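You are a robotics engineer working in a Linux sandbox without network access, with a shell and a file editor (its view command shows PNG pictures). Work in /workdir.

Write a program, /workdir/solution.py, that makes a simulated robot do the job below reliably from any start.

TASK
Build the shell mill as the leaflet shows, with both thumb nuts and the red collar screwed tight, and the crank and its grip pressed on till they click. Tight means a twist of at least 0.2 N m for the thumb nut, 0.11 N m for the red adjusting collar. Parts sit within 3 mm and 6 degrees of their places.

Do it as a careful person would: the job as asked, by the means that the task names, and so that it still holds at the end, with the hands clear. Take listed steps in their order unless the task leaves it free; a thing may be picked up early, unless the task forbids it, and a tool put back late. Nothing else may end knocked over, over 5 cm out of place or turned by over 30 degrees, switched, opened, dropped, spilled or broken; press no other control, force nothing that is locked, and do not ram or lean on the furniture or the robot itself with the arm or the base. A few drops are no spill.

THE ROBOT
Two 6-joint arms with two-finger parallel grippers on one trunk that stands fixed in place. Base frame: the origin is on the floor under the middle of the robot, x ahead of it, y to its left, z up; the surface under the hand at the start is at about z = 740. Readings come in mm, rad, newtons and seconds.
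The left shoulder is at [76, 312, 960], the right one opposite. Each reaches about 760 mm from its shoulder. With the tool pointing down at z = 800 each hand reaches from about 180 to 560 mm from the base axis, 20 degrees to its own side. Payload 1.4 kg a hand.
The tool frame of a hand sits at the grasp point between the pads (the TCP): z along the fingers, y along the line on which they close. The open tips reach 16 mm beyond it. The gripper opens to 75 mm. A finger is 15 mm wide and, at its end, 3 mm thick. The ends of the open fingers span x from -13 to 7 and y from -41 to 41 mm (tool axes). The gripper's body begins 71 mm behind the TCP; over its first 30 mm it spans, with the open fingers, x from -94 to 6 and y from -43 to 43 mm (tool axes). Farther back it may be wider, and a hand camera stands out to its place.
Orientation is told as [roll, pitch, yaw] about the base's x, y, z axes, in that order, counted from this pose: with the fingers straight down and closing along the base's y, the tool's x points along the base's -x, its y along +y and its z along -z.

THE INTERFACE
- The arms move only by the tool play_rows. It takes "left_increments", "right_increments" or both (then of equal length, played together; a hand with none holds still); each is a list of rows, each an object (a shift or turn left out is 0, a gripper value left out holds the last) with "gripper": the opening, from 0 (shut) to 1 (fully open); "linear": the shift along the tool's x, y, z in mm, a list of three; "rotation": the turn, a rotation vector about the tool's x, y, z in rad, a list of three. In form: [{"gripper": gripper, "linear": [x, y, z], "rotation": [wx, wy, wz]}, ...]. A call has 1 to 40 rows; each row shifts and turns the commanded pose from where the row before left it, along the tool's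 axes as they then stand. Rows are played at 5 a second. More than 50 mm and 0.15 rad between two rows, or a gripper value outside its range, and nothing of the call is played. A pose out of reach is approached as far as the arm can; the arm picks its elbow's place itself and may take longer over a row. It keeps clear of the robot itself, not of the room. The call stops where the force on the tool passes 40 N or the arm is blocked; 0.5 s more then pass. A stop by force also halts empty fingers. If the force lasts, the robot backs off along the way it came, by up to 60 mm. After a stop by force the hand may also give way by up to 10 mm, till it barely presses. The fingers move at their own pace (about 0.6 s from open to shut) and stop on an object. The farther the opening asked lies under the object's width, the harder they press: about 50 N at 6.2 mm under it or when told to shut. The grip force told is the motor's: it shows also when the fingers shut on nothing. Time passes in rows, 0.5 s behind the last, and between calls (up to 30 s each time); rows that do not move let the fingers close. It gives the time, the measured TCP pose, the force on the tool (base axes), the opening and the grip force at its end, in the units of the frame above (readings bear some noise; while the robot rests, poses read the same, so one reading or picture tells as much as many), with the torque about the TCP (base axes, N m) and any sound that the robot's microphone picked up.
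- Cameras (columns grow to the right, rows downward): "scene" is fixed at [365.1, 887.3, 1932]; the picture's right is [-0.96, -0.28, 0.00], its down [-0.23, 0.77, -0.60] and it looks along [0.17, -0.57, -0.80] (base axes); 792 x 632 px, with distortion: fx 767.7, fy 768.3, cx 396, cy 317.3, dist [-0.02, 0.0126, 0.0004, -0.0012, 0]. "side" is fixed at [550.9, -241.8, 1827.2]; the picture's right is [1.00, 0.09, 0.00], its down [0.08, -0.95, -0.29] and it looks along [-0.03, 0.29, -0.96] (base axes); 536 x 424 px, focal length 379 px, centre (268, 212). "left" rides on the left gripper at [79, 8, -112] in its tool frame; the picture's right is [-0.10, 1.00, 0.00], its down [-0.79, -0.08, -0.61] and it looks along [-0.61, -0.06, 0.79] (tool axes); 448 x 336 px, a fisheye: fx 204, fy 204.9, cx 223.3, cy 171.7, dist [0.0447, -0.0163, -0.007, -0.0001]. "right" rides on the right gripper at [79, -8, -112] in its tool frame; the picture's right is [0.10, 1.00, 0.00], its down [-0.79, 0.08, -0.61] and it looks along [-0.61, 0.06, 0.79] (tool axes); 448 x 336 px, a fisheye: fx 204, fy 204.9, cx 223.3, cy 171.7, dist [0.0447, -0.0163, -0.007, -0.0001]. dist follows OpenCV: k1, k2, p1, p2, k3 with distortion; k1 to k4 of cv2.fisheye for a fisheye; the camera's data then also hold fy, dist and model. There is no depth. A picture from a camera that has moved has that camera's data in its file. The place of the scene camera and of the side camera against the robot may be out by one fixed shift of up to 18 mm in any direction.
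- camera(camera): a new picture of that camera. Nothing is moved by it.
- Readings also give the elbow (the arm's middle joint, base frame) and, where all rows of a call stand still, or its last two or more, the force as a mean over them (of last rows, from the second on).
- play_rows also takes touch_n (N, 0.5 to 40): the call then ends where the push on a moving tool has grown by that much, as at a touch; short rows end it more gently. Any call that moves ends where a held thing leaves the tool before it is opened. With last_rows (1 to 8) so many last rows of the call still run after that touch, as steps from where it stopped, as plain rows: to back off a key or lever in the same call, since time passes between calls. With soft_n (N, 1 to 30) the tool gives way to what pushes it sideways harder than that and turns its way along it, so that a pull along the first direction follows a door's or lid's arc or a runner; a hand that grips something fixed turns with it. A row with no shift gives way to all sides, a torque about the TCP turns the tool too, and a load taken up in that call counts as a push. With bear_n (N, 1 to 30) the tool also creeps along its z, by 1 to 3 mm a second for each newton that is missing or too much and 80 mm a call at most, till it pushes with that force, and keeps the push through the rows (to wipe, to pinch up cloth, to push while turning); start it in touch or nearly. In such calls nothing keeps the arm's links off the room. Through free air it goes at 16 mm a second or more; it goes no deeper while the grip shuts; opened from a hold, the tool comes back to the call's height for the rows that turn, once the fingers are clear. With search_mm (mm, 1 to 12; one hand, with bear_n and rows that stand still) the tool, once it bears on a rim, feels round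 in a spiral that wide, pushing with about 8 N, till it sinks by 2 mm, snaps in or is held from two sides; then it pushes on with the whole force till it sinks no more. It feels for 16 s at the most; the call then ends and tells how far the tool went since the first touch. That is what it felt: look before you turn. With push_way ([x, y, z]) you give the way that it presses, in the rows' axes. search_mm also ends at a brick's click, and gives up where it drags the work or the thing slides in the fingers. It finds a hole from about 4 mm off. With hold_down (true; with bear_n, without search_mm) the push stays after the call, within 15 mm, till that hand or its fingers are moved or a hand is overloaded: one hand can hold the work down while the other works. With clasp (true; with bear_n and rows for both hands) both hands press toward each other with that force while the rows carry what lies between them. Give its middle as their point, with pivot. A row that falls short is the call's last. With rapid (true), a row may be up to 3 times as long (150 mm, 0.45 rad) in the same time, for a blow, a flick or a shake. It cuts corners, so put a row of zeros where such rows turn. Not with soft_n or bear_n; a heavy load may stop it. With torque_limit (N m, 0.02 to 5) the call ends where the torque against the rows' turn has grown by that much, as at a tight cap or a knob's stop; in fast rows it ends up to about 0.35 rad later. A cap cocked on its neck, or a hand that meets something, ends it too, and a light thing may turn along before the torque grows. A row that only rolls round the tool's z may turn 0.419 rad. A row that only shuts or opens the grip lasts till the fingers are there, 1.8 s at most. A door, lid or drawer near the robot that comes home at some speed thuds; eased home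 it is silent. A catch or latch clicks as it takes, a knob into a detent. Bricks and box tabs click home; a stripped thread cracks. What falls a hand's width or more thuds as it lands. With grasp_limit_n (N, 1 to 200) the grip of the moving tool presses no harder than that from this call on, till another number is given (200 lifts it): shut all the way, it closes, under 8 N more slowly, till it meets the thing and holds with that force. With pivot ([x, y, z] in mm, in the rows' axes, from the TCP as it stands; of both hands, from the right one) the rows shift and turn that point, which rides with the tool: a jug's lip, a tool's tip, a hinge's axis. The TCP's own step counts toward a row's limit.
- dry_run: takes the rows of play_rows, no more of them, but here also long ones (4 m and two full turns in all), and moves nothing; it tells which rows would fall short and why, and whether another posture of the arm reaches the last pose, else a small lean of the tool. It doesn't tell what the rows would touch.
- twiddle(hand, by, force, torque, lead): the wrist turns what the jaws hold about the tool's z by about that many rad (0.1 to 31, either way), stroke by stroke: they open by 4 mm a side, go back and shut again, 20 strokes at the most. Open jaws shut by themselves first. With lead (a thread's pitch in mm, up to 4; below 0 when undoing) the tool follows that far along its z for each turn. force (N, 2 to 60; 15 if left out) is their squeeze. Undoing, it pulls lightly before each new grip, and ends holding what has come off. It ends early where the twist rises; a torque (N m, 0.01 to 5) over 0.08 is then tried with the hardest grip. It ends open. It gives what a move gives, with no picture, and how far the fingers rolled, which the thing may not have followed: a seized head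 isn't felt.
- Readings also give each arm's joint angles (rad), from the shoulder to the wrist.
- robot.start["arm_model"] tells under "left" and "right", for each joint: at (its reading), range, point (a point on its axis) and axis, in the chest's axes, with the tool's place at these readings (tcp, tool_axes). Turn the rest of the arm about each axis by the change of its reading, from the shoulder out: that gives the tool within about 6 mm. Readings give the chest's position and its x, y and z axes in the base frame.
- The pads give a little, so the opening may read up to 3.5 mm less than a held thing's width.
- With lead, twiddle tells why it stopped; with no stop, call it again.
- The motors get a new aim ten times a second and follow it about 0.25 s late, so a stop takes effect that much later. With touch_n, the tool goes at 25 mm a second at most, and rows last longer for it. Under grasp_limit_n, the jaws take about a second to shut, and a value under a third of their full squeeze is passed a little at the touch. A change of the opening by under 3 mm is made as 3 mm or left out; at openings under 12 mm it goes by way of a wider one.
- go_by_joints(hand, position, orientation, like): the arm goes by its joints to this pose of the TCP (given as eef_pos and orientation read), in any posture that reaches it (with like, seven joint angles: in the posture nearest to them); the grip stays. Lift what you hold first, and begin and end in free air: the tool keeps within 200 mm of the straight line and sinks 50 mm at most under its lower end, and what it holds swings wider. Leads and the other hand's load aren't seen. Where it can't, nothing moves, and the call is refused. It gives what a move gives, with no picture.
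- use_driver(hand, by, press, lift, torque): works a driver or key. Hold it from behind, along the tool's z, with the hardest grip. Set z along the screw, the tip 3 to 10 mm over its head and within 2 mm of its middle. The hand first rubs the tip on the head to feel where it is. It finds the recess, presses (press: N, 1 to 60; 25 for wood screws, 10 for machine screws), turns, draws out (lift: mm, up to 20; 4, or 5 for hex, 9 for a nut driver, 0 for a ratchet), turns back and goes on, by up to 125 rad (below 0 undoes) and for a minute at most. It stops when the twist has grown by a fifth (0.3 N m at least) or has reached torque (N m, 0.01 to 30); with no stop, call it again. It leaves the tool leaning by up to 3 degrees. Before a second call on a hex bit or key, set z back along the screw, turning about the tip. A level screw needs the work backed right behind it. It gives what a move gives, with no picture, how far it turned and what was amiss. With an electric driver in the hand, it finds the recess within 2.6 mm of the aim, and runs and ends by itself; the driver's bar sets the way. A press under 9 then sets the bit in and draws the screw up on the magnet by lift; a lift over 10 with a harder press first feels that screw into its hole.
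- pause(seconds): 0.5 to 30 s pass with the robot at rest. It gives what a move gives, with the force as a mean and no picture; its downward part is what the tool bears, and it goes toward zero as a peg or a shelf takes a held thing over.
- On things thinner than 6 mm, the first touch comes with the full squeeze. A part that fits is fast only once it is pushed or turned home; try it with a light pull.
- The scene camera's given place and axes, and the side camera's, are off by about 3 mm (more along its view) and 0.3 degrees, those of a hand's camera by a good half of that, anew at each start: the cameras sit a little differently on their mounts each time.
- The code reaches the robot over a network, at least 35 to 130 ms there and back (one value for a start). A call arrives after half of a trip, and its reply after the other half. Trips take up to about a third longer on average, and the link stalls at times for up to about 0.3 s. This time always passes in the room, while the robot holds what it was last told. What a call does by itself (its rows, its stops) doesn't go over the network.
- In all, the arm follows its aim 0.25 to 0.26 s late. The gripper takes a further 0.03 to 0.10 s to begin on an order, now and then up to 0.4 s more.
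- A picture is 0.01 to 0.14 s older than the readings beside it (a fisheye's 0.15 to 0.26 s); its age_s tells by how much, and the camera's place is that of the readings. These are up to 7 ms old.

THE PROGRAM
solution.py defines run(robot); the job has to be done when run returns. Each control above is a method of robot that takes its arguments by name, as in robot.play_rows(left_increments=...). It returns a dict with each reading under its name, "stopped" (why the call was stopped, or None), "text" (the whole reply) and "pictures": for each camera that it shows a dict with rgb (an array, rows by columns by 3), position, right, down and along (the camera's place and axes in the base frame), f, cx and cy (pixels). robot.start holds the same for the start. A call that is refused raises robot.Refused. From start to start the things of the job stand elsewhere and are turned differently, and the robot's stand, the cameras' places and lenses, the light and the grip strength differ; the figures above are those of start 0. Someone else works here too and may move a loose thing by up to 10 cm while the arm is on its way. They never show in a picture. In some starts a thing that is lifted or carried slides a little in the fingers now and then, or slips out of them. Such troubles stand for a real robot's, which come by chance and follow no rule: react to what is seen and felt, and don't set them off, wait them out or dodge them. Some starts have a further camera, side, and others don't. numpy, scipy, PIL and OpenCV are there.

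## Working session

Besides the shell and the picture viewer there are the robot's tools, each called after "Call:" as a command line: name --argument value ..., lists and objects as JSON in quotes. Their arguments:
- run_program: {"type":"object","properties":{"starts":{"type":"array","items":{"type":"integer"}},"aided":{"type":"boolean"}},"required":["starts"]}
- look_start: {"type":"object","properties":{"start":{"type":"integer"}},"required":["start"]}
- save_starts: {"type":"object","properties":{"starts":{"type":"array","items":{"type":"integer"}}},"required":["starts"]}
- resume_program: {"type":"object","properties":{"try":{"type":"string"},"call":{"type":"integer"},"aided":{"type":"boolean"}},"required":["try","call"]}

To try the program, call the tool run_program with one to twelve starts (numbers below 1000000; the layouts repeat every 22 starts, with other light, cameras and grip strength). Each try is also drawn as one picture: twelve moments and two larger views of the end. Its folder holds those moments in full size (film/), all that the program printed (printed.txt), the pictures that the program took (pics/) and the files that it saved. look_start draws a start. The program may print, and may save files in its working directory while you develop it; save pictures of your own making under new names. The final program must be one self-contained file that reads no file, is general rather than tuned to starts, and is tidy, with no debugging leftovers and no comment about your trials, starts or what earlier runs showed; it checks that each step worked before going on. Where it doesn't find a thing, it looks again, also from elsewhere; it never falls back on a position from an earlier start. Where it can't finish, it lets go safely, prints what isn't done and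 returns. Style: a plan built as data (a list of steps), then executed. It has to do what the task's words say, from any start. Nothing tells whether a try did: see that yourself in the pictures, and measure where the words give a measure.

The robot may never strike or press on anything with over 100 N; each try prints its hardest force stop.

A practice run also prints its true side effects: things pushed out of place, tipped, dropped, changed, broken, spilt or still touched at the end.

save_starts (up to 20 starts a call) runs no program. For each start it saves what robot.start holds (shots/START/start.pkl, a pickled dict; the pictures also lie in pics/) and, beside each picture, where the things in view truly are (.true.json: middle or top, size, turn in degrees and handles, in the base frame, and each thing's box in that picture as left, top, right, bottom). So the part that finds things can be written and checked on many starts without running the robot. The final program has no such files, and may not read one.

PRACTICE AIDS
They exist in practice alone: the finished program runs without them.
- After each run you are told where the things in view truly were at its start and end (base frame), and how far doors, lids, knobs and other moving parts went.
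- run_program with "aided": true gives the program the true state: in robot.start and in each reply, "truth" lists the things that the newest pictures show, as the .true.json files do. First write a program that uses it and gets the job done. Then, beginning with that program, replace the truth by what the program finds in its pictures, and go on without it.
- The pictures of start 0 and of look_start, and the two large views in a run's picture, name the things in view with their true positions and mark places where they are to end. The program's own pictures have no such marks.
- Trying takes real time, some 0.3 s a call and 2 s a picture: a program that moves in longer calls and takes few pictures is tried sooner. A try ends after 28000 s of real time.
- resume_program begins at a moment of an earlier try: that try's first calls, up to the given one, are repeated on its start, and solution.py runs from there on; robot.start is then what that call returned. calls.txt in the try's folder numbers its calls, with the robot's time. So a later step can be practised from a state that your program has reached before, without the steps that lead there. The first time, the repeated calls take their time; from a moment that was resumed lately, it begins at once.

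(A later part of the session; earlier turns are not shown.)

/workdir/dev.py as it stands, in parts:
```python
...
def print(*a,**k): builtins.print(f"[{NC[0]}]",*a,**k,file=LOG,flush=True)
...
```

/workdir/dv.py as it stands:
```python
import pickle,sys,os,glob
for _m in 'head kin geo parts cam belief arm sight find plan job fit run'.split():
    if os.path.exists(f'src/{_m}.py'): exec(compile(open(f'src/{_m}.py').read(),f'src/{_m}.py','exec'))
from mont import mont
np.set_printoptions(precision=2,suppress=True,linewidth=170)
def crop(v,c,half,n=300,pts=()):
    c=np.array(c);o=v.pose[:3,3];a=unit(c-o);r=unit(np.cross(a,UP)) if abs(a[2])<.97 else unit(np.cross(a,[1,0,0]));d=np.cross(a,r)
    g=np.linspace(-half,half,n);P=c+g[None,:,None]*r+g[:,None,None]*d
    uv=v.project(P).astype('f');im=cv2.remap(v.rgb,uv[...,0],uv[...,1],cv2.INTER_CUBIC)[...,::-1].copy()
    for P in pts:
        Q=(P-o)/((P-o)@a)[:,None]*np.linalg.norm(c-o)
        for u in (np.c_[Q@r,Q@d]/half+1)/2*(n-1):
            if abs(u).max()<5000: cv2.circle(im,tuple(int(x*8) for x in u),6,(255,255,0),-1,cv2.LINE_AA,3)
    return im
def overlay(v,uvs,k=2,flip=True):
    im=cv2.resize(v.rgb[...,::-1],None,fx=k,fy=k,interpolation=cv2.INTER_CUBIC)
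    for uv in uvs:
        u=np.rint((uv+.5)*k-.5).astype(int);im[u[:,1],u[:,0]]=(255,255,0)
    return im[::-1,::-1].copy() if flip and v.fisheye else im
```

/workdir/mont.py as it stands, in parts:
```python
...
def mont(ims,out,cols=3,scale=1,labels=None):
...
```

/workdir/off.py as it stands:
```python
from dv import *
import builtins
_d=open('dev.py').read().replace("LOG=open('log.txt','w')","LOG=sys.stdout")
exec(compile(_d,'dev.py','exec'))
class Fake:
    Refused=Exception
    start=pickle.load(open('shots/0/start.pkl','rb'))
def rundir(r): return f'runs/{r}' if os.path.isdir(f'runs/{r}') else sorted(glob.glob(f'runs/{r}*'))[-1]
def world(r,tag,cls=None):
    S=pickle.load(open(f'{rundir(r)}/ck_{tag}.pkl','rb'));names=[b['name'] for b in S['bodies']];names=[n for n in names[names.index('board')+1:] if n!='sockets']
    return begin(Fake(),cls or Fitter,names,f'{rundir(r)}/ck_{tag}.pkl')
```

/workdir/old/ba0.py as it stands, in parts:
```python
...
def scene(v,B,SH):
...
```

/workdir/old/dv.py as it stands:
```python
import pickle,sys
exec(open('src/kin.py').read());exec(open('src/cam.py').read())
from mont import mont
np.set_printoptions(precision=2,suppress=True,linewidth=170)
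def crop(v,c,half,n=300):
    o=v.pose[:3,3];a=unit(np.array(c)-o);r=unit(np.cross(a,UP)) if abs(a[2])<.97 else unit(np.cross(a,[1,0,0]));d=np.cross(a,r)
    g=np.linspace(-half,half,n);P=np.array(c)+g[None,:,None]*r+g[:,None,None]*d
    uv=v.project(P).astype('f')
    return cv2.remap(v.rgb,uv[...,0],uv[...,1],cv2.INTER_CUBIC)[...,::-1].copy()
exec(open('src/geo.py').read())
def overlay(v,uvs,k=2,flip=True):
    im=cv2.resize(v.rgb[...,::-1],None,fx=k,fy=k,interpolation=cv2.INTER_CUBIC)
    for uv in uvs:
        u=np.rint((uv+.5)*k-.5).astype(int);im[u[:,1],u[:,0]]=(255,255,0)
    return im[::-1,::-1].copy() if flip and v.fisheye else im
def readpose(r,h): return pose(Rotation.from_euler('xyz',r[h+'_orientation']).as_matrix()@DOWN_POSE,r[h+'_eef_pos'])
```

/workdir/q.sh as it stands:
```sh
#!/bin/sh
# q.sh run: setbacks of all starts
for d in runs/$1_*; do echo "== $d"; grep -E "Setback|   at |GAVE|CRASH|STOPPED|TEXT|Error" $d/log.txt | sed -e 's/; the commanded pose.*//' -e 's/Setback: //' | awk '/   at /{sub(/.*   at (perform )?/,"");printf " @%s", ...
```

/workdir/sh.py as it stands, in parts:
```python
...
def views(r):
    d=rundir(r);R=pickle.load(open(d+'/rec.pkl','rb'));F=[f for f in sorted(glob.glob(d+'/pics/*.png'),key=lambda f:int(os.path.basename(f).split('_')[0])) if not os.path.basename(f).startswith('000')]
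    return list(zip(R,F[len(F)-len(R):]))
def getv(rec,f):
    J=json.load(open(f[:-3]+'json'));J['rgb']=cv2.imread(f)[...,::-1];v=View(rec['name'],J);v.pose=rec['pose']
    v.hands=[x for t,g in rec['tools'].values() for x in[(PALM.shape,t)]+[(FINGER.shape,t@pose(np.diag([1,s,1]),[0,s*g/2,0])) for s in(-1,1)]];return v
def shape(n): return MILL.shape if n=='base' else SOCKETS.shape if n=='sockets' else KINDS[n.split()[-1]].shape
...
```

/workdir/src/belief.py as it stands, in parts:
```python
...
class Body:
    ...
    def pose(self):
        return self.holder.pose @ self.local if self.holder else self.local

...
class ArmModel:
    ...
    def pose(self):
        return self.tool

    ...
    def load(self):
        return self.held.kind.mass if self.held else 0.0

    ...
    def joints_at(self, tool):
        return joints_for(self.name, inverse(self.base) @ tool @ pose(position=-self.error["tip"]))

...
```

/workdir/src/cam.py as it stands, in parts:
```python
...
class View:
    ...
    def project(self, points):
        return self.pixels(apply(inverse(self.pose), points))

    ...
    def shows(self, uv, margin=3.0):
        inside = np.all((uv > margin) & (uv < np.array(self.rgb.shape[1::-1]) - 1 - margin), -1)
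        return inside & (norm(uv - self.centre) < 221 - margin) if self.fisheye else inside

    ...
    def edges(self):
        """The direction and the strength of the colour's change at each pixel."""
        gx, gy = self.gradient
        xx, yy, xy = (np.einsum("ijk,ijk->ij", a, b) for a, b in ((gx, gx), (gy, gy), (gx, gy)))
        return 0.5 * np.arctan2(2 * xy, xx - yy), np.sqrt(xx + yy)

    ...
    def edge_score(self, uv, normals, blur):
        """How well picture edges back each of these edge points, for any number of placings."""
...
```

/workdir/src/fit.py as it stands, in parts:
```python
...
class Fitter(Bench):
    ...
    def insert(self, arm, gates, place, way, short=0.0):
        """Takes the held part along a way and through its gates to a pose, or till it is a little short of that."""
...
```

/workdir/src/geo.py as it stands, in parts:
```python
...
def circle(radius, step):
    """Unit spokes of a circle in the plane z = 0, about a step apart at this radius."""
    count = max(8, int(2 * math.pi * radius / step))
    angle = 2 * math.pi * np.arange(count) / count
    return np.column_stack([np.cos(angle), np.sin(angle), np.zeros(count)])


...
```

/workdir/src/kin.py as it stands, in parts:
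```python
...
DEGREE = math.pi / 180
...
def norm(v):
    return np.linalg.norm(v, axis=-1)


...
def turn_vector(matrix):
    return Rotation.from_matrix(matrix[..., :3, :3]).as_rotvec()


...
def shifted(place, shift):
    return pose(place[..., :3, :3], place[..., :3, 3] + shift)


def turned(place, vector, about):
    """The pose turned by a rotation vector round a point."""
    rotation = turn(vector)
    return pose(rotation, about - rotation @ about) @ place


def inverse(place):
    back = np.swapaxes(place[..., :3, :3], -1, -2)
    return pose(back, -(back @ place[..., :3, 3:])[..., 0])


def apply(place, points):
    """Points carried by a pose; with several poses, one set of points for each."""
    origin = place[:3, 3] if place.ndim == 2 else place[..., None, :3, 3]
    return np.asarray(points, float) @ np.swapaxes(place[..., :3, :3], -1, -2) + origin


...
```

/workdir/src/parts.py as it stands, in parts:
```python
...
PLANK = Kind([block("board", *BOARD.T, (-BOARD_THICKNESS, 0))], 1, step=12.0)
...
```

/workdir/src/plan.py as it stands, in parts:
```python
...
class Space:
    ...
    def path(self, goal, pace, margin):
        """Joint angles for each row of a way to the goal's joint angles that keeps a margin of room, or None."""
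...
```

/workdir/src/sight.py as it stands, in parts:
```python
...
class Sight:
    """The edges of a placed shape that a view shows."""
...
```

Call:
run_program --starts '[1009,1003,1011]' --aided true

```text
start 1009: the program ran to its end; ended at 630 s after 293 calls; force stops 2, the hardest at 40 N; side effects: none; picture: runs/043_start1009/film.png
truly, at the start (base frame, mm): meal drawer middle [550.0, -180.0, 771.0], turned -90.0 degrees; brass foot bush middle [625.0, 151.0, 759.0], turned 38.0 degrees; mill spindle middle [580.0, 145.0, 822.0], turned -90.0 degrees; orange sweeper middle [448.0, -150.0, 755.0], turned 7.0 degrees; cone burr middle [308.0, 233.0, 757.0], turned -24.0 degrees; feed worm middle [355.0, -424.0, 761.0], turned 11.0 degrees; burr housing middle [622.0, 400.0, 765.0], turned 83.0 degrees; ring burr middle [337.0, -241.0, 762.0], turned 138.0 degrees; green hopper middle [593.0, -301.0, 769.0], turned -172.0 degrees; finger guard middle [358.0, 340.0, 756.0], turned 61.0 degrees; mill bridge middle [479.0, 253.0, 759.0], turned 0.0 degrees; white top bush middle [404.0, 45.0, 760.0], turned -60.0 degrees; burr brush middle [540.0, 370.0, 794.0], turned -90.0 degrees; thumb nut middle [349.0, 159.0, 756.0], turned -159.0 degrees; thumb nut middle [509.0, 130.0, 756.0], turned -101.0 degrees; red adjusting collar middle [409.0, 417.0, 760.0], turned -117.0 degrees
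truly, at the end (base frame, mm): meal drawer middle [534.0, 0.0, 779.0], turned -90.0 degrees; brass foot bush middle [555.0, 1.0, 817.0], turned -112.0 degrees; mill spindle middle [580.0, 145.0, 822.0], turned -90.0 degrees; orange sweeper middle [448.0, -150.0, 755.0], turned 7.0 degrees; cone burr middle [308.0, 233.0, 757.0], turned -24.0 degrees; feed worm middle [355.0, -424.0, 761.0], turned 11.0 degrees; burr housing middle [622.0, 400.0, 765.0], turned 83.0 degrees; ring burr middle [337.0, -241.0, 762.0], turned 138.0 degrees; green hopper middle [593.0, -301.0, 769.0], turned -172.0 degrees; finger guard middle [358.0, 340.0, 756.0], turned 61.0 degrees; mill bridge middle [479.0, 253.0, 759.0], turned 0.0 degrees; white top bush middle [341.0, 80.0, 760.0], turned -63.0 degrees; burr brush middle [540.0, 370.0, 794.0], turned -90.0 degrees; thumb nut middle [355.0, 104.0, 756.0], turned -158.0 degrees; thumb nut middle [509.0, 130.0, 756.0], turned -101.0 degrees; red adjusting collar middle [409.0, 417.0, 760.0], turned -117.0 degrees

start 1003: the program ran to its end; ended at 486 s after 289 calls; force stops 0; side effects: none; picture: runs/043_start1003/film.png
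truly, at the start (base frame, mm): meal drawer middle [630.0, -186.0, 771.0], turned 5.0 degrees; brass foot bush middle [651.0, 142.0, 750.0], turned 100.0 degrees; mill spindle middle [580.0, 145.0, 822.0], turned -90.0 degrees; orange sweeper middle [348.0, -377.0, 755.0], turned 100.0 degrees; cone burr middle [367.0, 264.0, 761.0], turned -12.0 degrees; feed worm middle [436.0, -435.0, 761.0], turned -15.0 degrees; burr housing middle [590.0, 260.0, 765.0], turned -90.0 degrees; ring burr middle [575.0, -311.0, 762.0], turned 178.0 degrees; green hopper middle [554.0, -451.0, 767.0], turned 5.0 degrees; finger guard middle [361.0, 374.0, 756.0], turned 150.0 degrees; mill bridge middle [505.0, 260.0, 759.0], turned -90.0 degrees; white top bush middle [438.0, 33.0, 760.0], turned 175.0 degrees; burr brush middle [540.0, 370.0, 794.0], turned -90.0 degrees; thumb nut middle [430.0, -30.0, 756.0], turned -46.0 degrees; thumb nut middle [311.0, 74.0, 749.0], turned -69.0 degrees; red adjusting collar middle [481.0, 386.0, 760.0], turned 162.0 degrees
truly, at the end (base frame, mm): meal drawer middle [534.0, -1.0, 779.0], turned -90.0 degrees; brass foot bush middle [555.0, 0.0, 817.0], turned 140.0 degrees; mill spindle middle [580.0, 145.0, 822.0], turned -91.0 degrees; orange sweeper middle [348.0, -377.0, 755.0], turned 100.0 degrees; cone burr middle [367.0, 264.0, 761.0], turned -12.0 degrees; feed worm middle [436.0, -435.0, 761.0], turned -15.0 degrees; burr housing middle [590.0, 260.0, 765.0], turned -90.0 degrees; ring burr middle [575.0, -311.0, 762.0], turned 178.0 degrees; green hopper middle [554.0, -451.0, 767.0], turned 5.0 degrees; finger guard middle [361.0, 374.0, 756.0], turned 150.0 degrees; mill bridge middle [505.0, 260.0, 759.0], turned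 -90.0 degrees; white top bush middle [342.0, -58.0, 760.0], turned 176.0 degrees; burr brush middle [540.0, 370.0, 794.0], turned -90.0 degrees; thumb nut middle [339.0, 190.0, 756.0], turned -20.0 degrees; thumb nut middle [311.0, 73.0, 749.0], turned -69.0 degrees; red adjusting collar middle [481.0, 386.0, 760.0], turned 162.0 degrees

start 1011: the program ran to its end; ended at 494 s after 278 calls; force stops 0; side effects: none; picture: runs/043_start1011/film.png
truly, at the start (base frame, mm): meal drawer middle [616.0, -127.0, 771.0], turned 124.0 degrees; brass foot bush middle [655.0, 47.0, 750.0], turned -91.0 degrees; mill spindle middle [580.0, 195.0, 822.0], turned -90.0 degrees; orange sweeper middle [360.0, -115.0, 755.0], turned -40.0 degrees; cone burr middle [458.0, 248.0, 761.0], turned 92.0 degrees; feed worm middle [400.0, -318.0, 761.0], turned 156.0 degrees; burr housing middle [590.0, 310.0, 765.0], turned -90.0 degrees; ring burr middle [315.0, -262.0, 761.0], turned 51.0 degrees; green hopper middle [599.0, -338.0, 769.0], turned -142.0 degrees; finger guard middle [500.0, 358.0, 756.0], turned 103.0 degrees; mill bridge middle [466.0, 502.0, 757.0], turned 30.0 degrees; white top bush middle [423.0, -9.0, 760.0], turned 74.0 degrees; burr brush middle [540.0, 420.0, 794.0], turned -90.0 degrees; thumb nut middle [402.0, 141.0, 756.0], turned -84.0 degrees; thumb nut middle [326.0, 215.0, 756.0], turned 153.0 degrees; red adjusting collar middle [314.0, 297.0, 758.0], turned 87.0 degrees
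truly, at the end (base frame, mm): meal drawer middle [534.0, 50.0, 779.0], turned -90.0 degrees; brass foot bush middle [555.0, 50.0, 817.0], turned -24.0 degrees; mill spindle middle [580.0, 195.0, 822.0], turned -90.0 degrees; orange sweeper middle [360.0, -115.0, 755.0], turned -40.0 degrees; cone burr middle [458.0, 248.0, 761.0], turned 92.0 degrees; feed worm middle [400.0, -318.0, 761.0], turned 156.0 degrees; burr housing middle [590.0, 310.0, 765.0], turned -90.0 degrees; ring burr middle [314.0, -262.0, 761.0], turned 51.0 degrees; green hopper middle [599.0, -338.0, 769.0], turned -142.0 degrees; finger guard middle [500.0, 358.0, 756.0], turned 103.0 degrees; mill bridge middle [466.0, 502.0, 757.0], turned 30.0 degrees; white top bush middle [350.0, 398.0, 760.0], turned 132.0 degrees; burr brush middle [540.0, 420.0, 794.0], turned -90.0 degrees; thumb nut middle [402.0, 141.0, 756.0], turned -84.0 degrees; thumb nut middle [326.0, 215.0, 756.0], turned 153.0 degrees; red adjusting collar middle [314.0, 297.0, 758.0], turned 87.0 degrees
```

```bash
cd /workdir && ./q.sh 043; awk '/CHECKPOINT 1 /{f=1} f' runs/043_start1009/log.txt | grep -v "track" | cut -c1-150 | head -50; echo; awk '/CHECKPOINT 1 /{f=1} f' runs/043_start1003/log.txt | grep -v "track" | cut -c1-150 | head -24; echo;  awk '/CHECKPOINT 1 /{f=1} f' runs/043_start1011/log.txt | grep -v "track" | cut -c1-250 | head -14
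```

```text
== runs/043_start1003
== runs/043_start1009
[188] STOPPED stopped in row 24 (left hand): the force on the tool passed its limit at 40 N (the readings are from after the stop)
[188] stopped in row 24 (left hand): the force on the tool passed its limit at 40 N (the readings are from after the stop) @lower bring fetch confirm seek find_parts clos
[205] STOPPED stopped in row 30 (left hand): the force on the tool passed its limit at 40 N (the readings are from after the stop)
[205] stopped in row 30 (left hand): the force on the tool passed its limit at 40 N (the readings are from after the stop) @lower bring fetch confirm close_ups view trave
3 [214] the foot has been moved @lower bring fetch take reach_for
== runs/043_start1011
[129] CHECKPOINT 1 t 253.2 cpu 49
[129] CHECKPOINT 2 t 253.2 cpu 49
[132]   confirm foot 0.04
[136] found foot:0.69
[143] found foot:0.42(t8)
[149] found foot:0.34
[155] found foot:0.29(t71)
[187] found foot:0.72
[188] STOPPED stopped in row 24 (left hand): the force on the tool passed its limit at 40 N (the readings are from after the stop); the commanded pose
[188] Setback: stopped in row 24 (left hand): the force on the tool passed its limit at 40 N (the readings are from after the stop); the commanded pos
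[188]    at perform lower bring fetch confirm seek find_parts close_ups view travel arrive follow
[188] CHECKPOINT f188 t 412.0 cpu 68
[194]   confirm foot 0.0
[198] found foot:0.63
[204] found foot:0.55
[205] STOPPED stopped in row 30 (left hand): the force on the tool passed its limit at 40 N (the readings are from after the stop); the commanded pose
[205] Setback: stopped in row 30 (left hand): the force on the tool passed its limit at 40 N (the readings are from after the stop); the commanded pos
[205]    at perform lower bring fetch confirm close_ups view travel arrive follow
[205] CHECKPOINT f205 t 465.7 cpu 72
[211]   confirm foot 0.7
[211]   route foot cost 9.5 n 2 checked 4
[211]   move left (0, 0, 16.3) from [ 71. 151.  10.] h97 p-35 to [-176.  -12.    0.] h-140 p-35 short 0.0 cpu 1.3
[214]   hover 0.01
[214] Setback: the foot has been moved
[214]    at perform lower bring fetch take reach_for
[214] CHECKPOINT f214 t 485.7 cpu 74
[222]   confirm foot 0.6
[222]   route foot cost 6.2 n 2 checked 4
[222]   move left (0, 0, 16.3) from [ 71. 151.  10.] h97 p-30 to [-186.  -82.    0.] h-140 p-30 short 0.0 cpu 1.3
[225]   hover 0.05
[225] Setback: the foot has been moved
[225]    at perform lower bring fetch take reach_for
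[225] CHECKPOINT f225 t 513.6 cpu 76
[233]   confirm foot 0.66
[233]   route foot cost 2.7 n 2 checked 8
[233]   move left (0, 0, 16.3) from [ 70. 148.   9.] h97 p-35 to [-176.  -11.    0.] h-150 p-35 short 0.0 cpu 2.0
[236]   hover 0.02
[236] Setback: the foot has been moved
[236]    at perform lower bring fetch take reach_for
[236] CHECKPOINT f236 t 536.4 cpu 78
[244]   confirm foot 0.69
[244]   route foot cost 2.9 n 2 checked 6
[244]   move left (0, 0, 16.3) from [ 71. 148.   9.] h107 p-30 to [-96. 338.   0.] h-60 p-30 short 0.0 cpu 1.9
[247]   hover 0.86
[249]   hover 0.83
[250]   grasp miss [-1.6   0.67 -0.77]
[251]   gap 19.3 22 54.0
[264]   confirm foot 0.61
[264]   route foot cost 1.7 n 1 checked 2
[264]   move left (0, 0, 16.3) from [-98. 339.  10.] h-10 p58 to [-1.  0. 58.] h0 p58 short 3.0 cpu 1.2

[167] CHECKPOINT 1 t 305.1 cpu 39
[171]   confirm foot 0.68
[171]   gather foot True [(array([   8., -382.]), 3.8), (array([   8., -342.]), 3.4), (array([   8., -302.]), 3.0), (array([ 9., 18.]), inf), (array([
[173]   confirm spindle 0.71
[173]   route spindle cost 6.1 n 1 checked 5
[173]   move left (0, 0, 82) from [ 27. 145.  73.] h-20 p59 to [ 97. 142.  -2.] h-60 p60 short 0.0 cpu 2.0
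[176]   hover 0.75
[178]   hover 0.71
[179]   grasp miss [0.85 0.22 1.31]
[180]   gap 6.6 8 52.5
[186]   guide [ 96.34 142.05  -9.38]
[190]   guide [ 96.58 142.01  -9.39]
[193]   guide [ 96.65 141.85  -9.36]
[193]   gate miss [0.61 1.03 3.62] [-0.31 -0.01  0.15] False
[197]   guide [ 96.64 141.77  -9.36]
[197]   gate miss [1.65 0.46 0.17] [-0.12 -0.07  0.11] False
[201]   guide [ 96.75 141.73  -9.36]
[201]   gate miss [1.95 0.34 3.96] [-0.25 -0.37  0.02] False
[205]   guide [ 96.86 141.71  -9.36]
[205]   gate miss [0.39 0.18 1.35] [ 0.08  0.56 -0.06] False
[206]   sink [ 3.64 -0.47  8.43] [-0.13 -0.86 -0.08]
[207]   bore [-5.81  2.33  2.73]
[208]   sink [-1.19 -0.54 -0.01] [-0.08  0.36 -0.15]
[209]   sink [-0.95 -0.24 -1.24] [-0.06  0.31 -0.09]

[162] CHECKPOINT 1 t 310.8 cpu 46
[166]   confirm foot 0.4
[166]   gather foot True [(array([   6., -236.]), 2.4), (array([   6., -196.]), 2.0), (array([   6., -156.]), 1.6), (array([  6., 164.]), 3.2), (array([  6., 204.]), 2.0), (array([  6., 244.]), 2.4), (array([  31., -236.]), 2.4), (array([  31., -196.
[168]   confirm spindle 0.79
[168]   route spindle cost 7.1 n 1 checked 3
[168]   move left (0, 0, 82) from [ 27. 145.  73.] h-10 p57 to [100.  -3.  -2.] h-60 p58 short 0.0 cpu 1.7
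[171]   hover 0.83
[173]   hover 0.74
[174]   grasp miss [-3.52  0.51 -1.39]
[175]   grasp miss [-1.4   0.21  1.25]
[177]   gap 6.9 8 56.2
[183]   guide [99.91 -3.36 -9.18]
[187]   guide [100.05  -3.75  -9.25]
[190]   guide [100.03  -3.8   -9.3 ]
```

```bash
cd /workdir && cat sh.py; python3 sh.py 043_start1009 132,139,141,143,194,214 0 448 1
```

```text
# sh.py run calls(a-b,c) [half] [n] [overlay] [focus]
from dv import *
import json
def rundir(r): return f'runs/{r}' if os.path.isdir(f'runs/{r}') else sorted(glob.glob(f'runs/{r}*'))[-1]
def views(r):
    d=rundir(r);R=pickle.load(open(d+'/rec.pkl','rb'));F=[f for f in sorted(glob.glob(d+'/pics/*.png'),key=lambda f:int(os.path.basename(f).split('_')[0])) if not os.path.basename(f).startswith('000')]
    return list(zip(R,F[len(F)-len(R):]))
def getv(rec,f):
    J=json.load(open(f[:-3]+'json'));J['rgb']=cv2.imread(f)[...,::-1];v=View(rec['name'],J);v.pose=rec['pose']
    v.hands=[x for t,g in rec['tools'].values() for x in[(PALM.shape,t)]+[(FINGER.shape,t@pose(np.diag([1,s,1]),[0,s*g/2,0])) for s in(-1,1)]];return v
def shape(n): return MILL.shape if n=='base' else SOCKETS.shape if n=='sockets' else KINDS[n.split()[-1]].shape
if __name__=='__main__':
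    a=sys.argv[1:]+[None]*5;half=float(a[2] or 35);n=int(a[3] or 220);ov=int(a[4] or 1);ims=[];lb=[]
    if os.path.exists('v/a.jpg'): os.remove('v/a.jpg')
    rg=[[int(x) for x in p.split('-')] for p in a[1].split(',')]
    for rec,f in views(a[0]):
        if not any(r[0]<=rec['call']<=r[-1] for r in rg): continue
        v=getv(rec,f);T=rec['things'];fo=a[5] or rec['focus']
        if half==0: ims.append(v.rgb[::-1,::-1,::-1].copy());lb.append(f"{rec['call']}{rec['name'][0]}");continue
        c=apply(T[fo],shape(fo).middle) if fo in T else c if fo[0].isalpha() else apply(T['base'],eval(fo))
        for o in ([0,1] if ov==2 else [ov]):
            pts=[Sight(v,shape(k),p,v.hands+[(shape(j),q) for j,q in T.items() if j!=k]).points for k,p in T.items() if norm(apply(p,shape(k).middle)-c)<150] if o else []
            ims.append(crop(v,c,half,n,pts));lb.append(f"{rec['call']}{rec['name'][0]}")
    if os.path.exists('v/a.jpg'): os.remove('v/a.jpg')
    mont(ims,'v/a.jpg',1800//ims[0].shape[1],1,lb)
```

View /workdir/v/a.jpg

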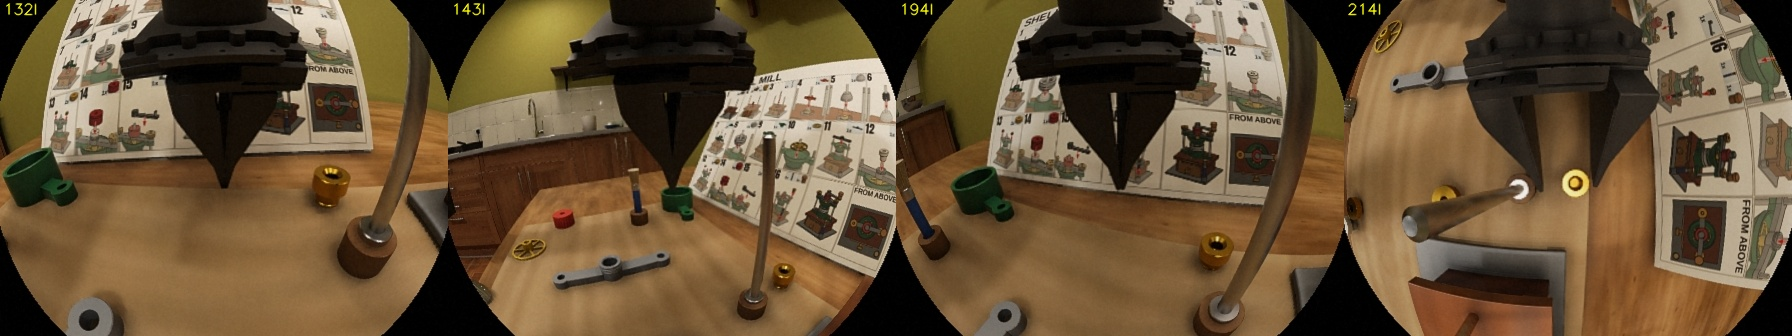

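```bash
cd /workdir && cat > ov.py <<'E'
# ov.py run calls: whole pictures with the believed edges
from sh import *
a=sys.argv[1:];rg=[[int(x) for x in p.split('-')] for p in a[1].split(',')];ims=[];lb=[];k=float(a[2]) if len(a)>2 else 1.3
for rec,f in views(a[0]):
    if not any(r[0]<=rec['call']<=r[-1] for r in rg): continue
    v=getv(rec,f);T=rec['things'];im=cv2.resize(v.rgb[...,::-1],None,fx=k,fy=k,interpolation=cv2.INTER_CUBIC)
    for n,p in [*T.items(),('board',T['sockets'])]:
        for u in Sight(v,PLANK.shape if n=='board' else shape(n),p,v.hands+[(shape(j),q) for j,q in T.items() if j!=n]).uv:
            cv2.circle(im,tuple(int(((x+.5)*k-.5)*8) for x in u),5,(255,255,0),-1,cv2.LINE_AA,3)
    ims.append(im[::-1,::-1].copy());lb.append(f"{rec['call']}{rec['name'][0]}")
    print(rec['call'],rec['tools'][rec['name']][0][:3,3].round(),v.pose[:3,3].round(),(v.pose-v.told)[:3,3].round(1),(turn_vector(v.pose@inverse(v.told))/DEGREE).round(1))
mont(ims,'v/a.jpg',1800//ims[0].shape[1],1,lb)
E
python3 ov.py 043_start1009 132,138-140,194,214,225
```

```text
132 [670. 228. 778.] [550. 210. 840.] [11.4 20.3 -1.2] [-1.   5.  -0.2]
138 [673. 227. 782.] [552. 210. 843.] [10.6 18.1 -1.5] [-0.9  5.1 -0.4]
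140 [636. 177. 828.] [626. 311. 803.] [ 4.6 13.4 -8.5] [-1.7  5.2 -0.1]
194 [658. 234. 818.] [545. 185. 876.] [10.  18.1 -1.6] [-0.8  5.2 -0.3]
214 [635. 175. 796.] [627. 173. 933.] [22.9 18.4  0.2] [-1.8  4.8  0.2]
225 [632. 170. 801.] [626. 158. 937.] [22.3 21.4 -1.9] [-1.4  5.   0.3]
```

View /workdir/v/a.jpg

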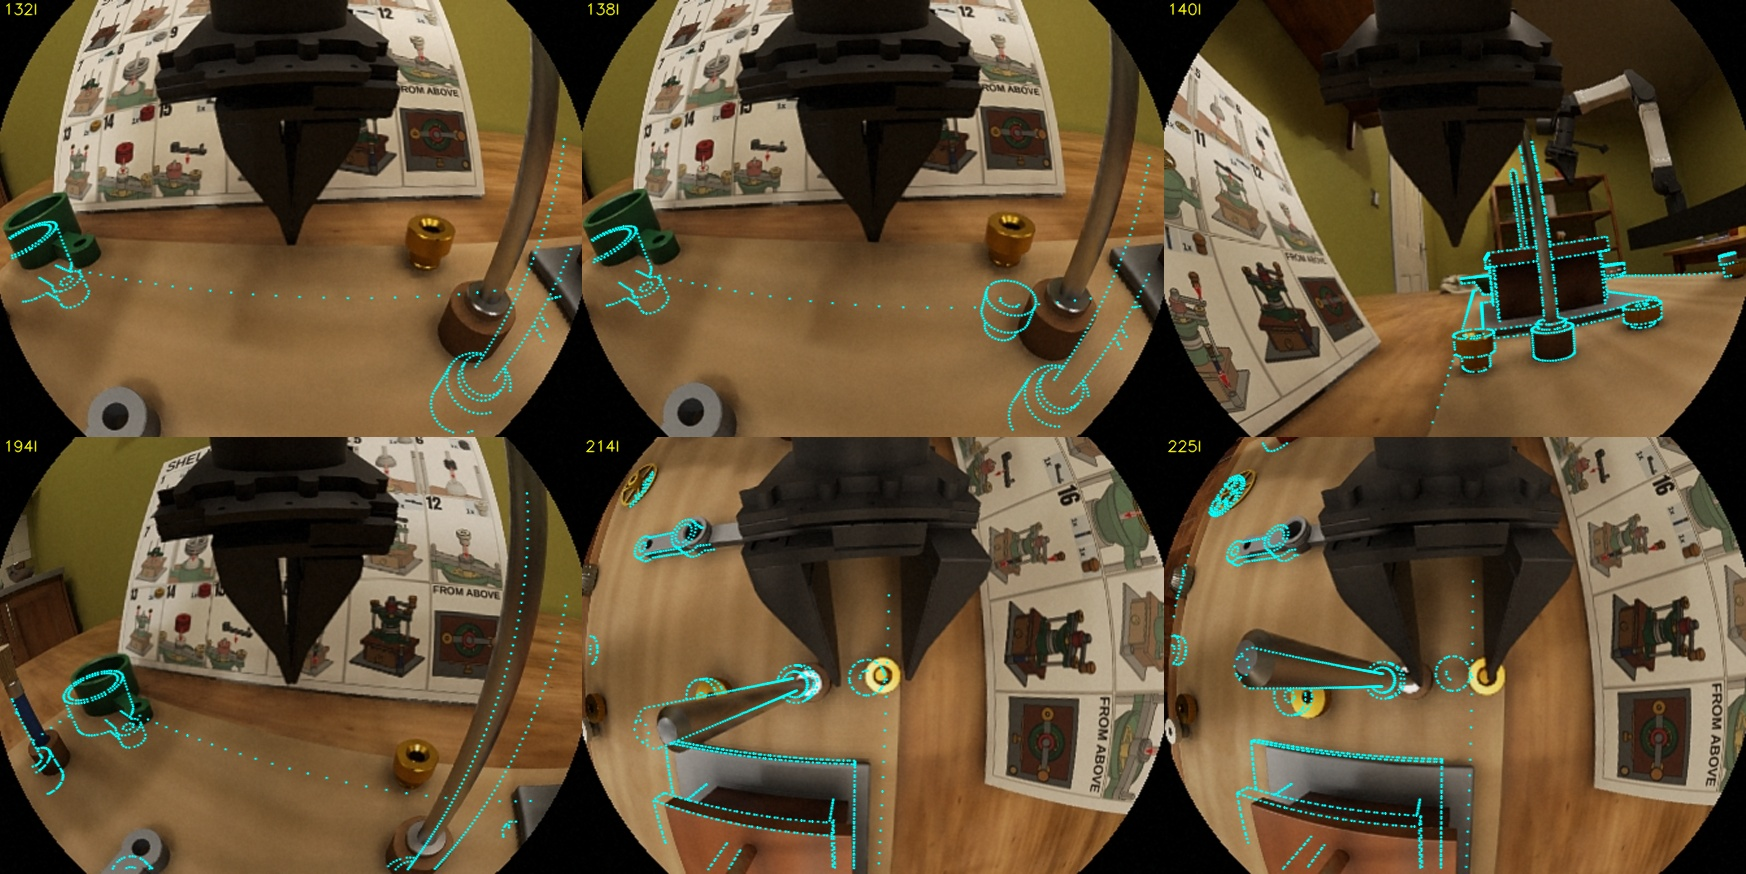

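```bash
cd /workdir; cat > /tmp/m.py <<'E'
import sys;sys.path.insert(0,'/workdir')
from off import *
import json
for f in ('runs/040_start1009/pics/163_left','runs/040_start1009/pics/175_left','runs/040_start1009/pics/182_left','runs/042_start1009/pics/172_left'):
    J=json.load(open(f+'.json'));print(f,J['position'],J['along'],round(math.degrees(math.asin(J['along'][2])),1))
w=world('043_start1009','2')
y,x=w.leaflet;print(np.c_[y,x][::8].T)
print(w.mill.pose)
J=json.load(open(glob.glob('shots/19/pics/*scene.true.json')[0]));print([ (t.get('name'),t.get('middle'),t.get('size')) for t in (J if isinstance(J,list) else J.get('things',J))][-8:])
E
python3 /tmp/m.py; sed -n 1,224p src/belief.py
```

```text
[0] runs/040_start1009/pics/163_left [536.5, 190.2, 838.8] [0.9273, 0.1435, -0.3458] -20.2
[0] runs/040_start1009/pics/175_left [537.6, 192.3, 840.8] [0.9318, 0.1412, -0.3344] -19.5
[0] runs/040_start1009/pics/182_left [536.9, 190.9, 843.2] [0.9295, 0.1405, -0.341] -19.9
[0] runs/042_start1009/pics/172_left [529.3, 190.6, 846.6] [0.9198, 0.1453, -0.3645] -21.4
[129] [[-600. -568. -536. -504. -472. -440. -408. -376. -344. -312. -280. -248. -216. -184. -152. -120.  -88.  -56.  -24.    8.   40.   72.  104.  136.  168.  200.  232.  264.  296.  328.  360.  392.
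   424.  456.  488.  520.  552.]
 [ 256.  256.  256.  256.  256.  256.  256.  256.  256.  256.  256.  256.  256.  256.  256.  256.  256.  256.  256.  256.  164.  148.  144.  144.  140.  136.  136.  132.  128.  128.  124.  120.
   120.  120.  120.  176.  240.]]
[129] [[  1.    0.    0.  562.5]
 [  0.    1.    0.   13.5]
 [  0.    0.    1.  749. ]
 [  0.    0.    0.    1. ]]
[129] [('green hopper', None, [137.0, 82.0, 40.0]), ('finger guard', None, [56.0, 56.0, 14.0]), ('mill bridge', None, [137.0, 25.0, 20.0]), ('white top bush', None, [24.0, 24.0, 23.0]), ('burr brush', None, [18.0, 18.0, 90.0]), ('thumb nut', None, [28.0, 28.0, 14.0]), ('thumb nut', None, [28.0, 28.0, 14.0]), ('red adjusting collar', None, [38.0, 38.0, 22.0])]

# ---------------------------------------------------------------- what is believed, and how surely

class Belief:
    """One Kalman filter over the errors of the arms, the cameras and the parts."""

    def __init__(self):
        self.cov, self.members = np.zeros((0, 0)), []

    def enrol(self, member, doubt):
        self.members.append(member)
        self.cov = block_diag(self.cov, np.diag(np.square(doubt)))
        return slice(len(self.cov) - len(doubt), len(self.cov))

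    def widen(self, slot, columns):
        """Columns over one member's errors, as columns over all errors."""
        out = np.zeros((len(columns), len(self.cov)))
        out[:, slot] = columns
        return out

    def nudge(self, change):
        for member in self.members:
            if change[member.slot].any():
                member.nudge(change[member.slot])

    def loosen(self, slot, doubt, keep=1.0):
        """Keeps a share of some errors and adds new ones: spreads, or a matrix with one column for each cause."""
        doubt = np.diag(doubt) if np.ndim(doubt) == 1 else doubt
        self.cov[slot] *= keep
        self.cov[:, slot] *= keep
        self.cov[slot, slot] += doubt @ doubt.T

    def recast(self, slot, link):
        """Replaces some errors by a linear mix of all errors."""
        self.cov[slot] = link @ self.cov
        self.cov[:, slot] = self.cov @ link.T

    def fuse(self, link, weight, pull):
        """Takes in a measurement of link @ errors, given in information form."""
        shared = self.cov @ link.T
        gain = shared @ np.linalg.inv(np.eye(len(link)) + weight @ link @ shared)
        self.cov -= gain @ weight @ shared.T
        self.cov = (self.cov + self.cov.T) / 2
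        self.nudge(gain @ pull)

    def measure(self, link, misses, doubt):
        weight = np.diag(1 / np.square(doubt))
        self.fuse(link, weight, weight @ misses)


def spin(axes, origin, point):
    """Columns of (turn, shift of the point) for turns round axes through an origin."""
    return np.hstack([axes, np.cross(axes, point - origin)]).T


def slide(axes):
    return np.hstack([np.zeros_like(axes), axes]).T


def spreads(tilt=0.0, yaw=0.0, level=0.0, height=0.0):
    """Doubts in degrees and millimetres, as spreads of a turn and a shift."""
    return np.array([tilt * DEGREE, tilt * DEGREE, yaw * DEGREE, level, level, height])


class Body:
    """A rigid thing; its pose is kept in the frame of its holder (a hand or the mill), or else in the base frame."""

    def __init__(self, belief, name, kind, place=None):
        self.belief, self.name, self.kind = belief, name, kind
        self.shape = kind.shape if kind else None
        self.pivot = self.shape.middle if kind else np.zeros(3)
        self.local, self.holder, self.score, self.last_seen, self.clicked = place, None, 1.0, None, False
        self.slot = belief.enrol(self, np.zeros(6))

    @property
    def known(self):
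        return self.local is not None

    @property
    def lost(self):
        return self.last_seen is not None and not self.known

    @property
    def fitted(self):
        return isinstance(self.holder, Body)

    @property
    def pose(self):
        return self.holder.pose @ self.local if self.holder else self.local

    @property
    def middle(self):
        return apply(self.pose, self.pivot)

    def nudge(self, change):
        if self.known:
            self.local = shifted(turned(self.local, change[:3], apply(self.local, self.pivot)), change[3:])

    def motion(self, point):
        """How the body's turn and the place of a point on it follow from the errors."""
        axes = self.holder.pose[:3, :3].T if self.holder else np.eye(3)
        own = self.belief.widen(self.slot, np.hstack([spin(axes, self.middle, point), slide(axes)]))
        return own + self.holder.motion(point) if self.holder else own

    def doubt(self, keep=1.0, **doubts):
        """Adds doubt about the pose of a body at rest, which tilts about its origin."""
        lever = self.local[:3, :3] @ self.pivot if self.known else np.zeros(3)
        causes = np.hstack([spin(np.eye(3), 0.0, lever), slide(np.eye(3))])
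        self.belief.loosen(self.slot, causes * spreads(**doubts), keep)

    def put(self, place, **doubts):
        """Forgets what was believed and starts from this pose in the base frame (None: not known)."""
        self.last_seen = self.middle if self.known else self.last_seen
        self.holder = self.holder if self.fitted and place is not None else None
        self.local = inverse(self.holder.pose) @ place if self.holder else place
        self.doubt(keep=0.0, **doubts)

    def hand_to(self, holder):
        """From now on the body rides with this holder, or with None stays where it is."""
        place, link = self.pose, self.motion(self.middle)
        if holder:
            back = holder.pose[:3, :3].T
            place, link = inverse(holder.pose) @ place, block_diag(back, back) @ (link - holder.motion(self.middle))
        self.belief.recast(self.slot, link)
        self.local, self.holder = place, holder


# How an arm differs from its readings: each error's expected values and spreads (rad, mm, rad per N m).
ARM_ERRORS = {
    "offset": ([0] * 6, [0.015, 0.012, 0.008, 0.065, 0.02, 0.025]),
    "gain": ([0] * 6, [0.004] * 6),
    "sag": ([0, 6e-4, 3e-4, 6e-3, 7e-3, 0], [0, 6e-4, 6e-4, 6e-3, 6e-3, 6e-3]),
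    "lash": ([0.0027, 0, 0, 0, 0, 0], [0.001, 0, 0, 5e-4, 0.001, 0.001]),
    "play": ([0] * 6, [0.0012, 0.001, 0.001, 0.002, 0.002, 0.002]),
    "stand": ([0, 0, 0], [22.0, 16.0, 8.0]),
    "lean": ([0, -0.013], [0.005, 0.006]),
    "tip": ([1.8, 0, -1.8], [1.5] * 3),
    "lens turn": ([0] * 3, [0.004] * 3),
    "lens shift": ([0] * 3, [1.8] * 3),
}
MID_JOINTS = np.array([0.4, 0.5, 1.7, 0.4, 1.57, 0.0])
LINK_MASSES = np.array([0.0, 1.3, 1.0, 0.45, 0.4, 0.7])


def gravity_torques(hand, joints, load):
    """What the links' weight and a load (kg) at the TCP put on each joint, in N m."""
    points, axes, tool = frames_for(hand, joints)
    hand_points = apply(tool, [[-CRANKED, 0, -150], [-CRANKED, 0, -80], [0, 0, 5]])
    centres = np.concatenate([(points[..., :4, :] + points[..., 1:5, :]) / 2, hand_points], -2)
    borne = np.triu(np.tile(np.append(LINK_MASSES, load), (6, 1)))
    moments = borne @ centres - borne.sum(1)[:, None] * points
    return dot(np.cross(moments, -9.81e-3 * UP), axes)


class ArmModel:
    """Turns an arm's readings into the true pose of its hand and camera."""

    def __init__(self, belief, name, reading, mount):
        self.belief, self.name, self.mount = belief, name, mount
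        self.values, doubt = (np.concatenate(column).astype(float) for column in zip(*ARM_ERRORS.values()))
        ends = np.cumsum([len(values) for values, _ in ARM_ERRORS.values()])
        self.error = dict(zip(ARM_ERRORS, np.split(self.values, ends)))
        self.slot = belief.enrol(self, doubt)
        play_end = self.slot.start + ends[list(ARM_ERRORS).index("play")]
        self.play_slot = slice(play_end - 6, play_end)
        self.motors, self.slack, self.held = joints_for(name, reading), np.zeros(6), None
        self.refresh()

    @property
    def pose(self):
        return self.tool

    @property
    def load(self):
        return self.held.kind.mass if self.held else 0.0

    def factors(self, motors, slack):
        """What the first five errors are multiplied by, joint by joint."""
        return np.broadcast_arrays(1.0, motors - MID_JOINTS, gravity_torques(self.name, motors, self.load), slack, 1.0)

    def bend(self, motors, slack):
        """How far the links stand from where the motors are read."""
        return sum(factor * values for factor, values in zip(self.factors(motors, slack), self.error.values()))

    def refresh(self):
        self.base = shifted(turned(pose(), [*self.error["lean"], 0], SHOULDER[self.name]), self.error["stand"])
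        self.joints = self.motors + self.bend(self.motors, self.slack)
        self.points, self.axes, self.tool = self.frames(self.joints)
        self.camera = self.tool @ self.mount @ pose(turn(self.error["lens turn"]), self.error["lens shift"])

    def frames(self, joints):
        points, axes, tool = frames_for(self.name, joints)
        return apply(self.base, points), axes @ self.base[:3, :3].T, self.base @ tool @ pose(position=self.error["tip"])

    def joints_at(self, tool):
        return joints_for(self.name, inverse(self.base) @ tool @ pose(position=-self.error["tip"]))

    def nudge(self, change):
        self.values += change
        self.refresh()

    def motion(self, point, lens=False):
        """How the hand's turn and the place of a point on it (or on its camera) follow from the errors."""
        joints, eye = spin(self.axes, self.points, point), self.camera[:3, :3].T * lens
        columns = [joints * factor for factor in self.factors(self.motors, self.slack)]
        columns += [slide(np.eye(3)), spin(np.eye(3)[:2], SHOULDER[self.name], point), slide(self.tool[:3, :3].T),
                    spin(eye, self.camera[:3, 3], point), slide(eye)]
        return self.belief.widen(self.slot, np.hstack(columns))

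    def slack_along(self, path):
        """Which side of its backlash each link lies on, as the motors go through these angles."""
        slack = [self.slack]
        for step in np.diff(np.vstack([self.motors, path]), axis=0):
            slack.append(np.clip(slack[-1] - step / 0.003, -1, 1))
        return np.array(slack[1:])

    def moved(self, path):
        """Takes note that the motors went through these angles."""
        keep = math.exp(-norm(np.diff(np.vstack([self.motors, path]), axis=0)).sum() / 0.6)
        self.motors, self.slack = path[-1], self.slack_along(path)[-1]
        self.error["play"] *= keep
        self.belief.loosen(self.play_slot, np.array(ARM_ERRORS["play"][1]) * math.sqrt(1 - keep ** 2), keep)
        self.refresh()
```

```bash
cd /workdir && cat > /tmp/m.py <<'E'
import sys;sys.path.insert(0,'/workdir')
from sh import *
from scipy.optimize import differential_evolution
np.set_printoptions(precision=3,suppress=True,linewidth=200)
import off
w=off.world('043_start1009','2');arm=w.arms['left']
for rec,f in views('043_start1009'):
    if rec['call'] not in (132,194,214,225,236,247): continue
    v=getv(rec,f);T=rec['things'];P0=v.pose.copy()
    if 'foot' not in T: T['foot']=w.parts['foot'].pose
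    best=np.zeros(6)
    for rnd in range(2):
        eye=v.pose[:3,3];pts=[];ways=[]
        for n,p in [*T.items(),('board',T['sockets'])]:
            sh=PLANK.shape if n=='board' else shape(n)
            if n!='board' and norm(apply(p,sh.middle)-eye)>260: continue
            a,b=sh.edges(apply(inverse(p),eye),3 if n not in('board','base') else 8);pts.append(apply(p,a));ways.append(b@p[:3,:3].T)
        pts=np.vstack(pts);ways=np.vstack(ways)
        def mk(x): return shifted(turned(P0,x[:3]*DEGREE,P0[:3,3]),x[3:])
        def cost(x):
            v.pose=mk(x);uv=v.project(pts);d=v.project(pts+ways)-uv
            return -(v.edge_score(uv,d[:,::-1]*[1,-1],(5.0,2.5)[rnd])*v.shows(uv)).sum()
        R=np.array([6,10,6,35,15,35.])/(1,4)[rnd]
        r=differential_evolution(cost,list(zip(best-R,best+R)),popsize=25,maxiter=70,seed=1,polish=False);best=r.x;v.pose=mk(best)
    tool=v.pose@inverse(P0)@rec['tools']['left'][0]
    print(rec['call'],best.round(1),round(r.fun),'tool',tool[:3,3].round(),'dq',(arm.joints_at(tool)-arm.joints_at(rec['tools']['left'][0])),'q',arm.joints_at(tool))
E
python3 /tmp/m.py; sed -n 1,120p src/kin.py | grep -n -A45 "SHOULDER =" 
```

```text
132 [  0.7   3.7   0.2 -15.    1.5 -11.3] -270 tool [651. 231. 760.] dq [ 0.   -0.02  0.1  -0.01  0.    0.  ] q [0.18 1.27 0.7  0.8  1.75 0.34]
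194 [  0.2   2.1  -0.1 -10.3   1.   -8.9] -235 tool [646. 235. 805.] dq [ 0.   -0.03  0.09 -0.03 -0.    0.  ] q [0.19 1.15 0.76 0.86 1.87 0.6 ]
214 [ -6.8  -1.9  -2.1 -21.2  17.2  12.9] -257 tool [618. 176. 810.] dq [-0.03 -0.12  0.25 -0.13 -0.12 -0.06] q [-0.    1.24  0.84  0.98  0.85  1.67]
225 [  4.1   0.9   0.5 -17.8 -12.3 -15.2] -304 tool [612. 167. 787.] dq [ 0.02 -0.14  0.31 -0.16  0.07  0.03] q [0.07 1.21 0.86 0.99 1.11 1.78]
236 [-0.1  0.6 -0.2 -7.2 -1.2 -1.5] -348 tool [626. 171. 794.] dq [ 0.   -0.05  0.12 -0.05 -0.   -0.  ] q [0.03 1.3  0.72 1.04 0.97 1.75]
247 [ 0.6  0.1  0.2 -0.1 -0.6 -0.9] -385 tool [632. 169. 798.] dq [ 0.   -0.    0.01 -0.    0.01  0.  ] q [0.06 1.13 0.99 0.83 1.1  1.97]
8:SHOULDER = {hand: np.array([60.0, 300.0 * side, 960.0]) for hand, side in SIDE.items()}
9-UPPER, FORE, FORE_ANGLE = 264.0, math.hypot(245.0, 60.0), math.atan2(60.0, 245.0)
10-WRIST, HAND, CRANKED = 74.0, 166.3, 44.0
11-JOINT_LOW = np.array([-2.583, -1.536, 0.035, -1.536, 0.035, -2.059])
12-JOINT_HIGH = np.array([3.019, 2.059, 3.054, 1.536, 3.107, 2.059])
13-
14-
15-def norm(v):
16-    return np.linalg.norm(v, axis=-1)
17-
18-
19-def dot(a, b):
20-    return (a * b).sum(-1)
21-
22-
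23-def unit(v):
24-    return np.asarray(v, float) / np.maximum(norm(v), 1e-12)[..., None]
25-
26-
27-def turn(vector):
28-    return Rotation.from_rotvec(np.array(vector, float)).as_matrix()
29-
30-
31-def turn_vector(matrix):
32-    return Rotation.from_matrix(matrix[..., :3, :3]).as_rotvec()
33-
34-
35-def yawed(angle):
36-    return turn(np.multiply.outer(angle, UP))
37-
38-
39-def pose(rotation=np.eye(3), position=(0.0, 0.0, 0.0)):
40-    out = np.zeros(np.broadcast_shapes(np.shape(rotation)[:-2], np.shape(position)[:-1]) + (4, 4))
41-    out[..., :3, :3], out[..., :3, 3], out[..., 3, 3] = rotation, position, 1.0
42-    return out
43-
44-
45-def shifted(place, shift):
46-    return pose(place[..., :3, :3], place[..., :3, 3] + shift)
47-
48-
49-def turned(place, vector, about):
50-    """The pose turned by a rotation vector round a point."""
51-    rotation = turn(vector)
52-    return pose(rotation, about - rotation @ about) @ place
53-
```

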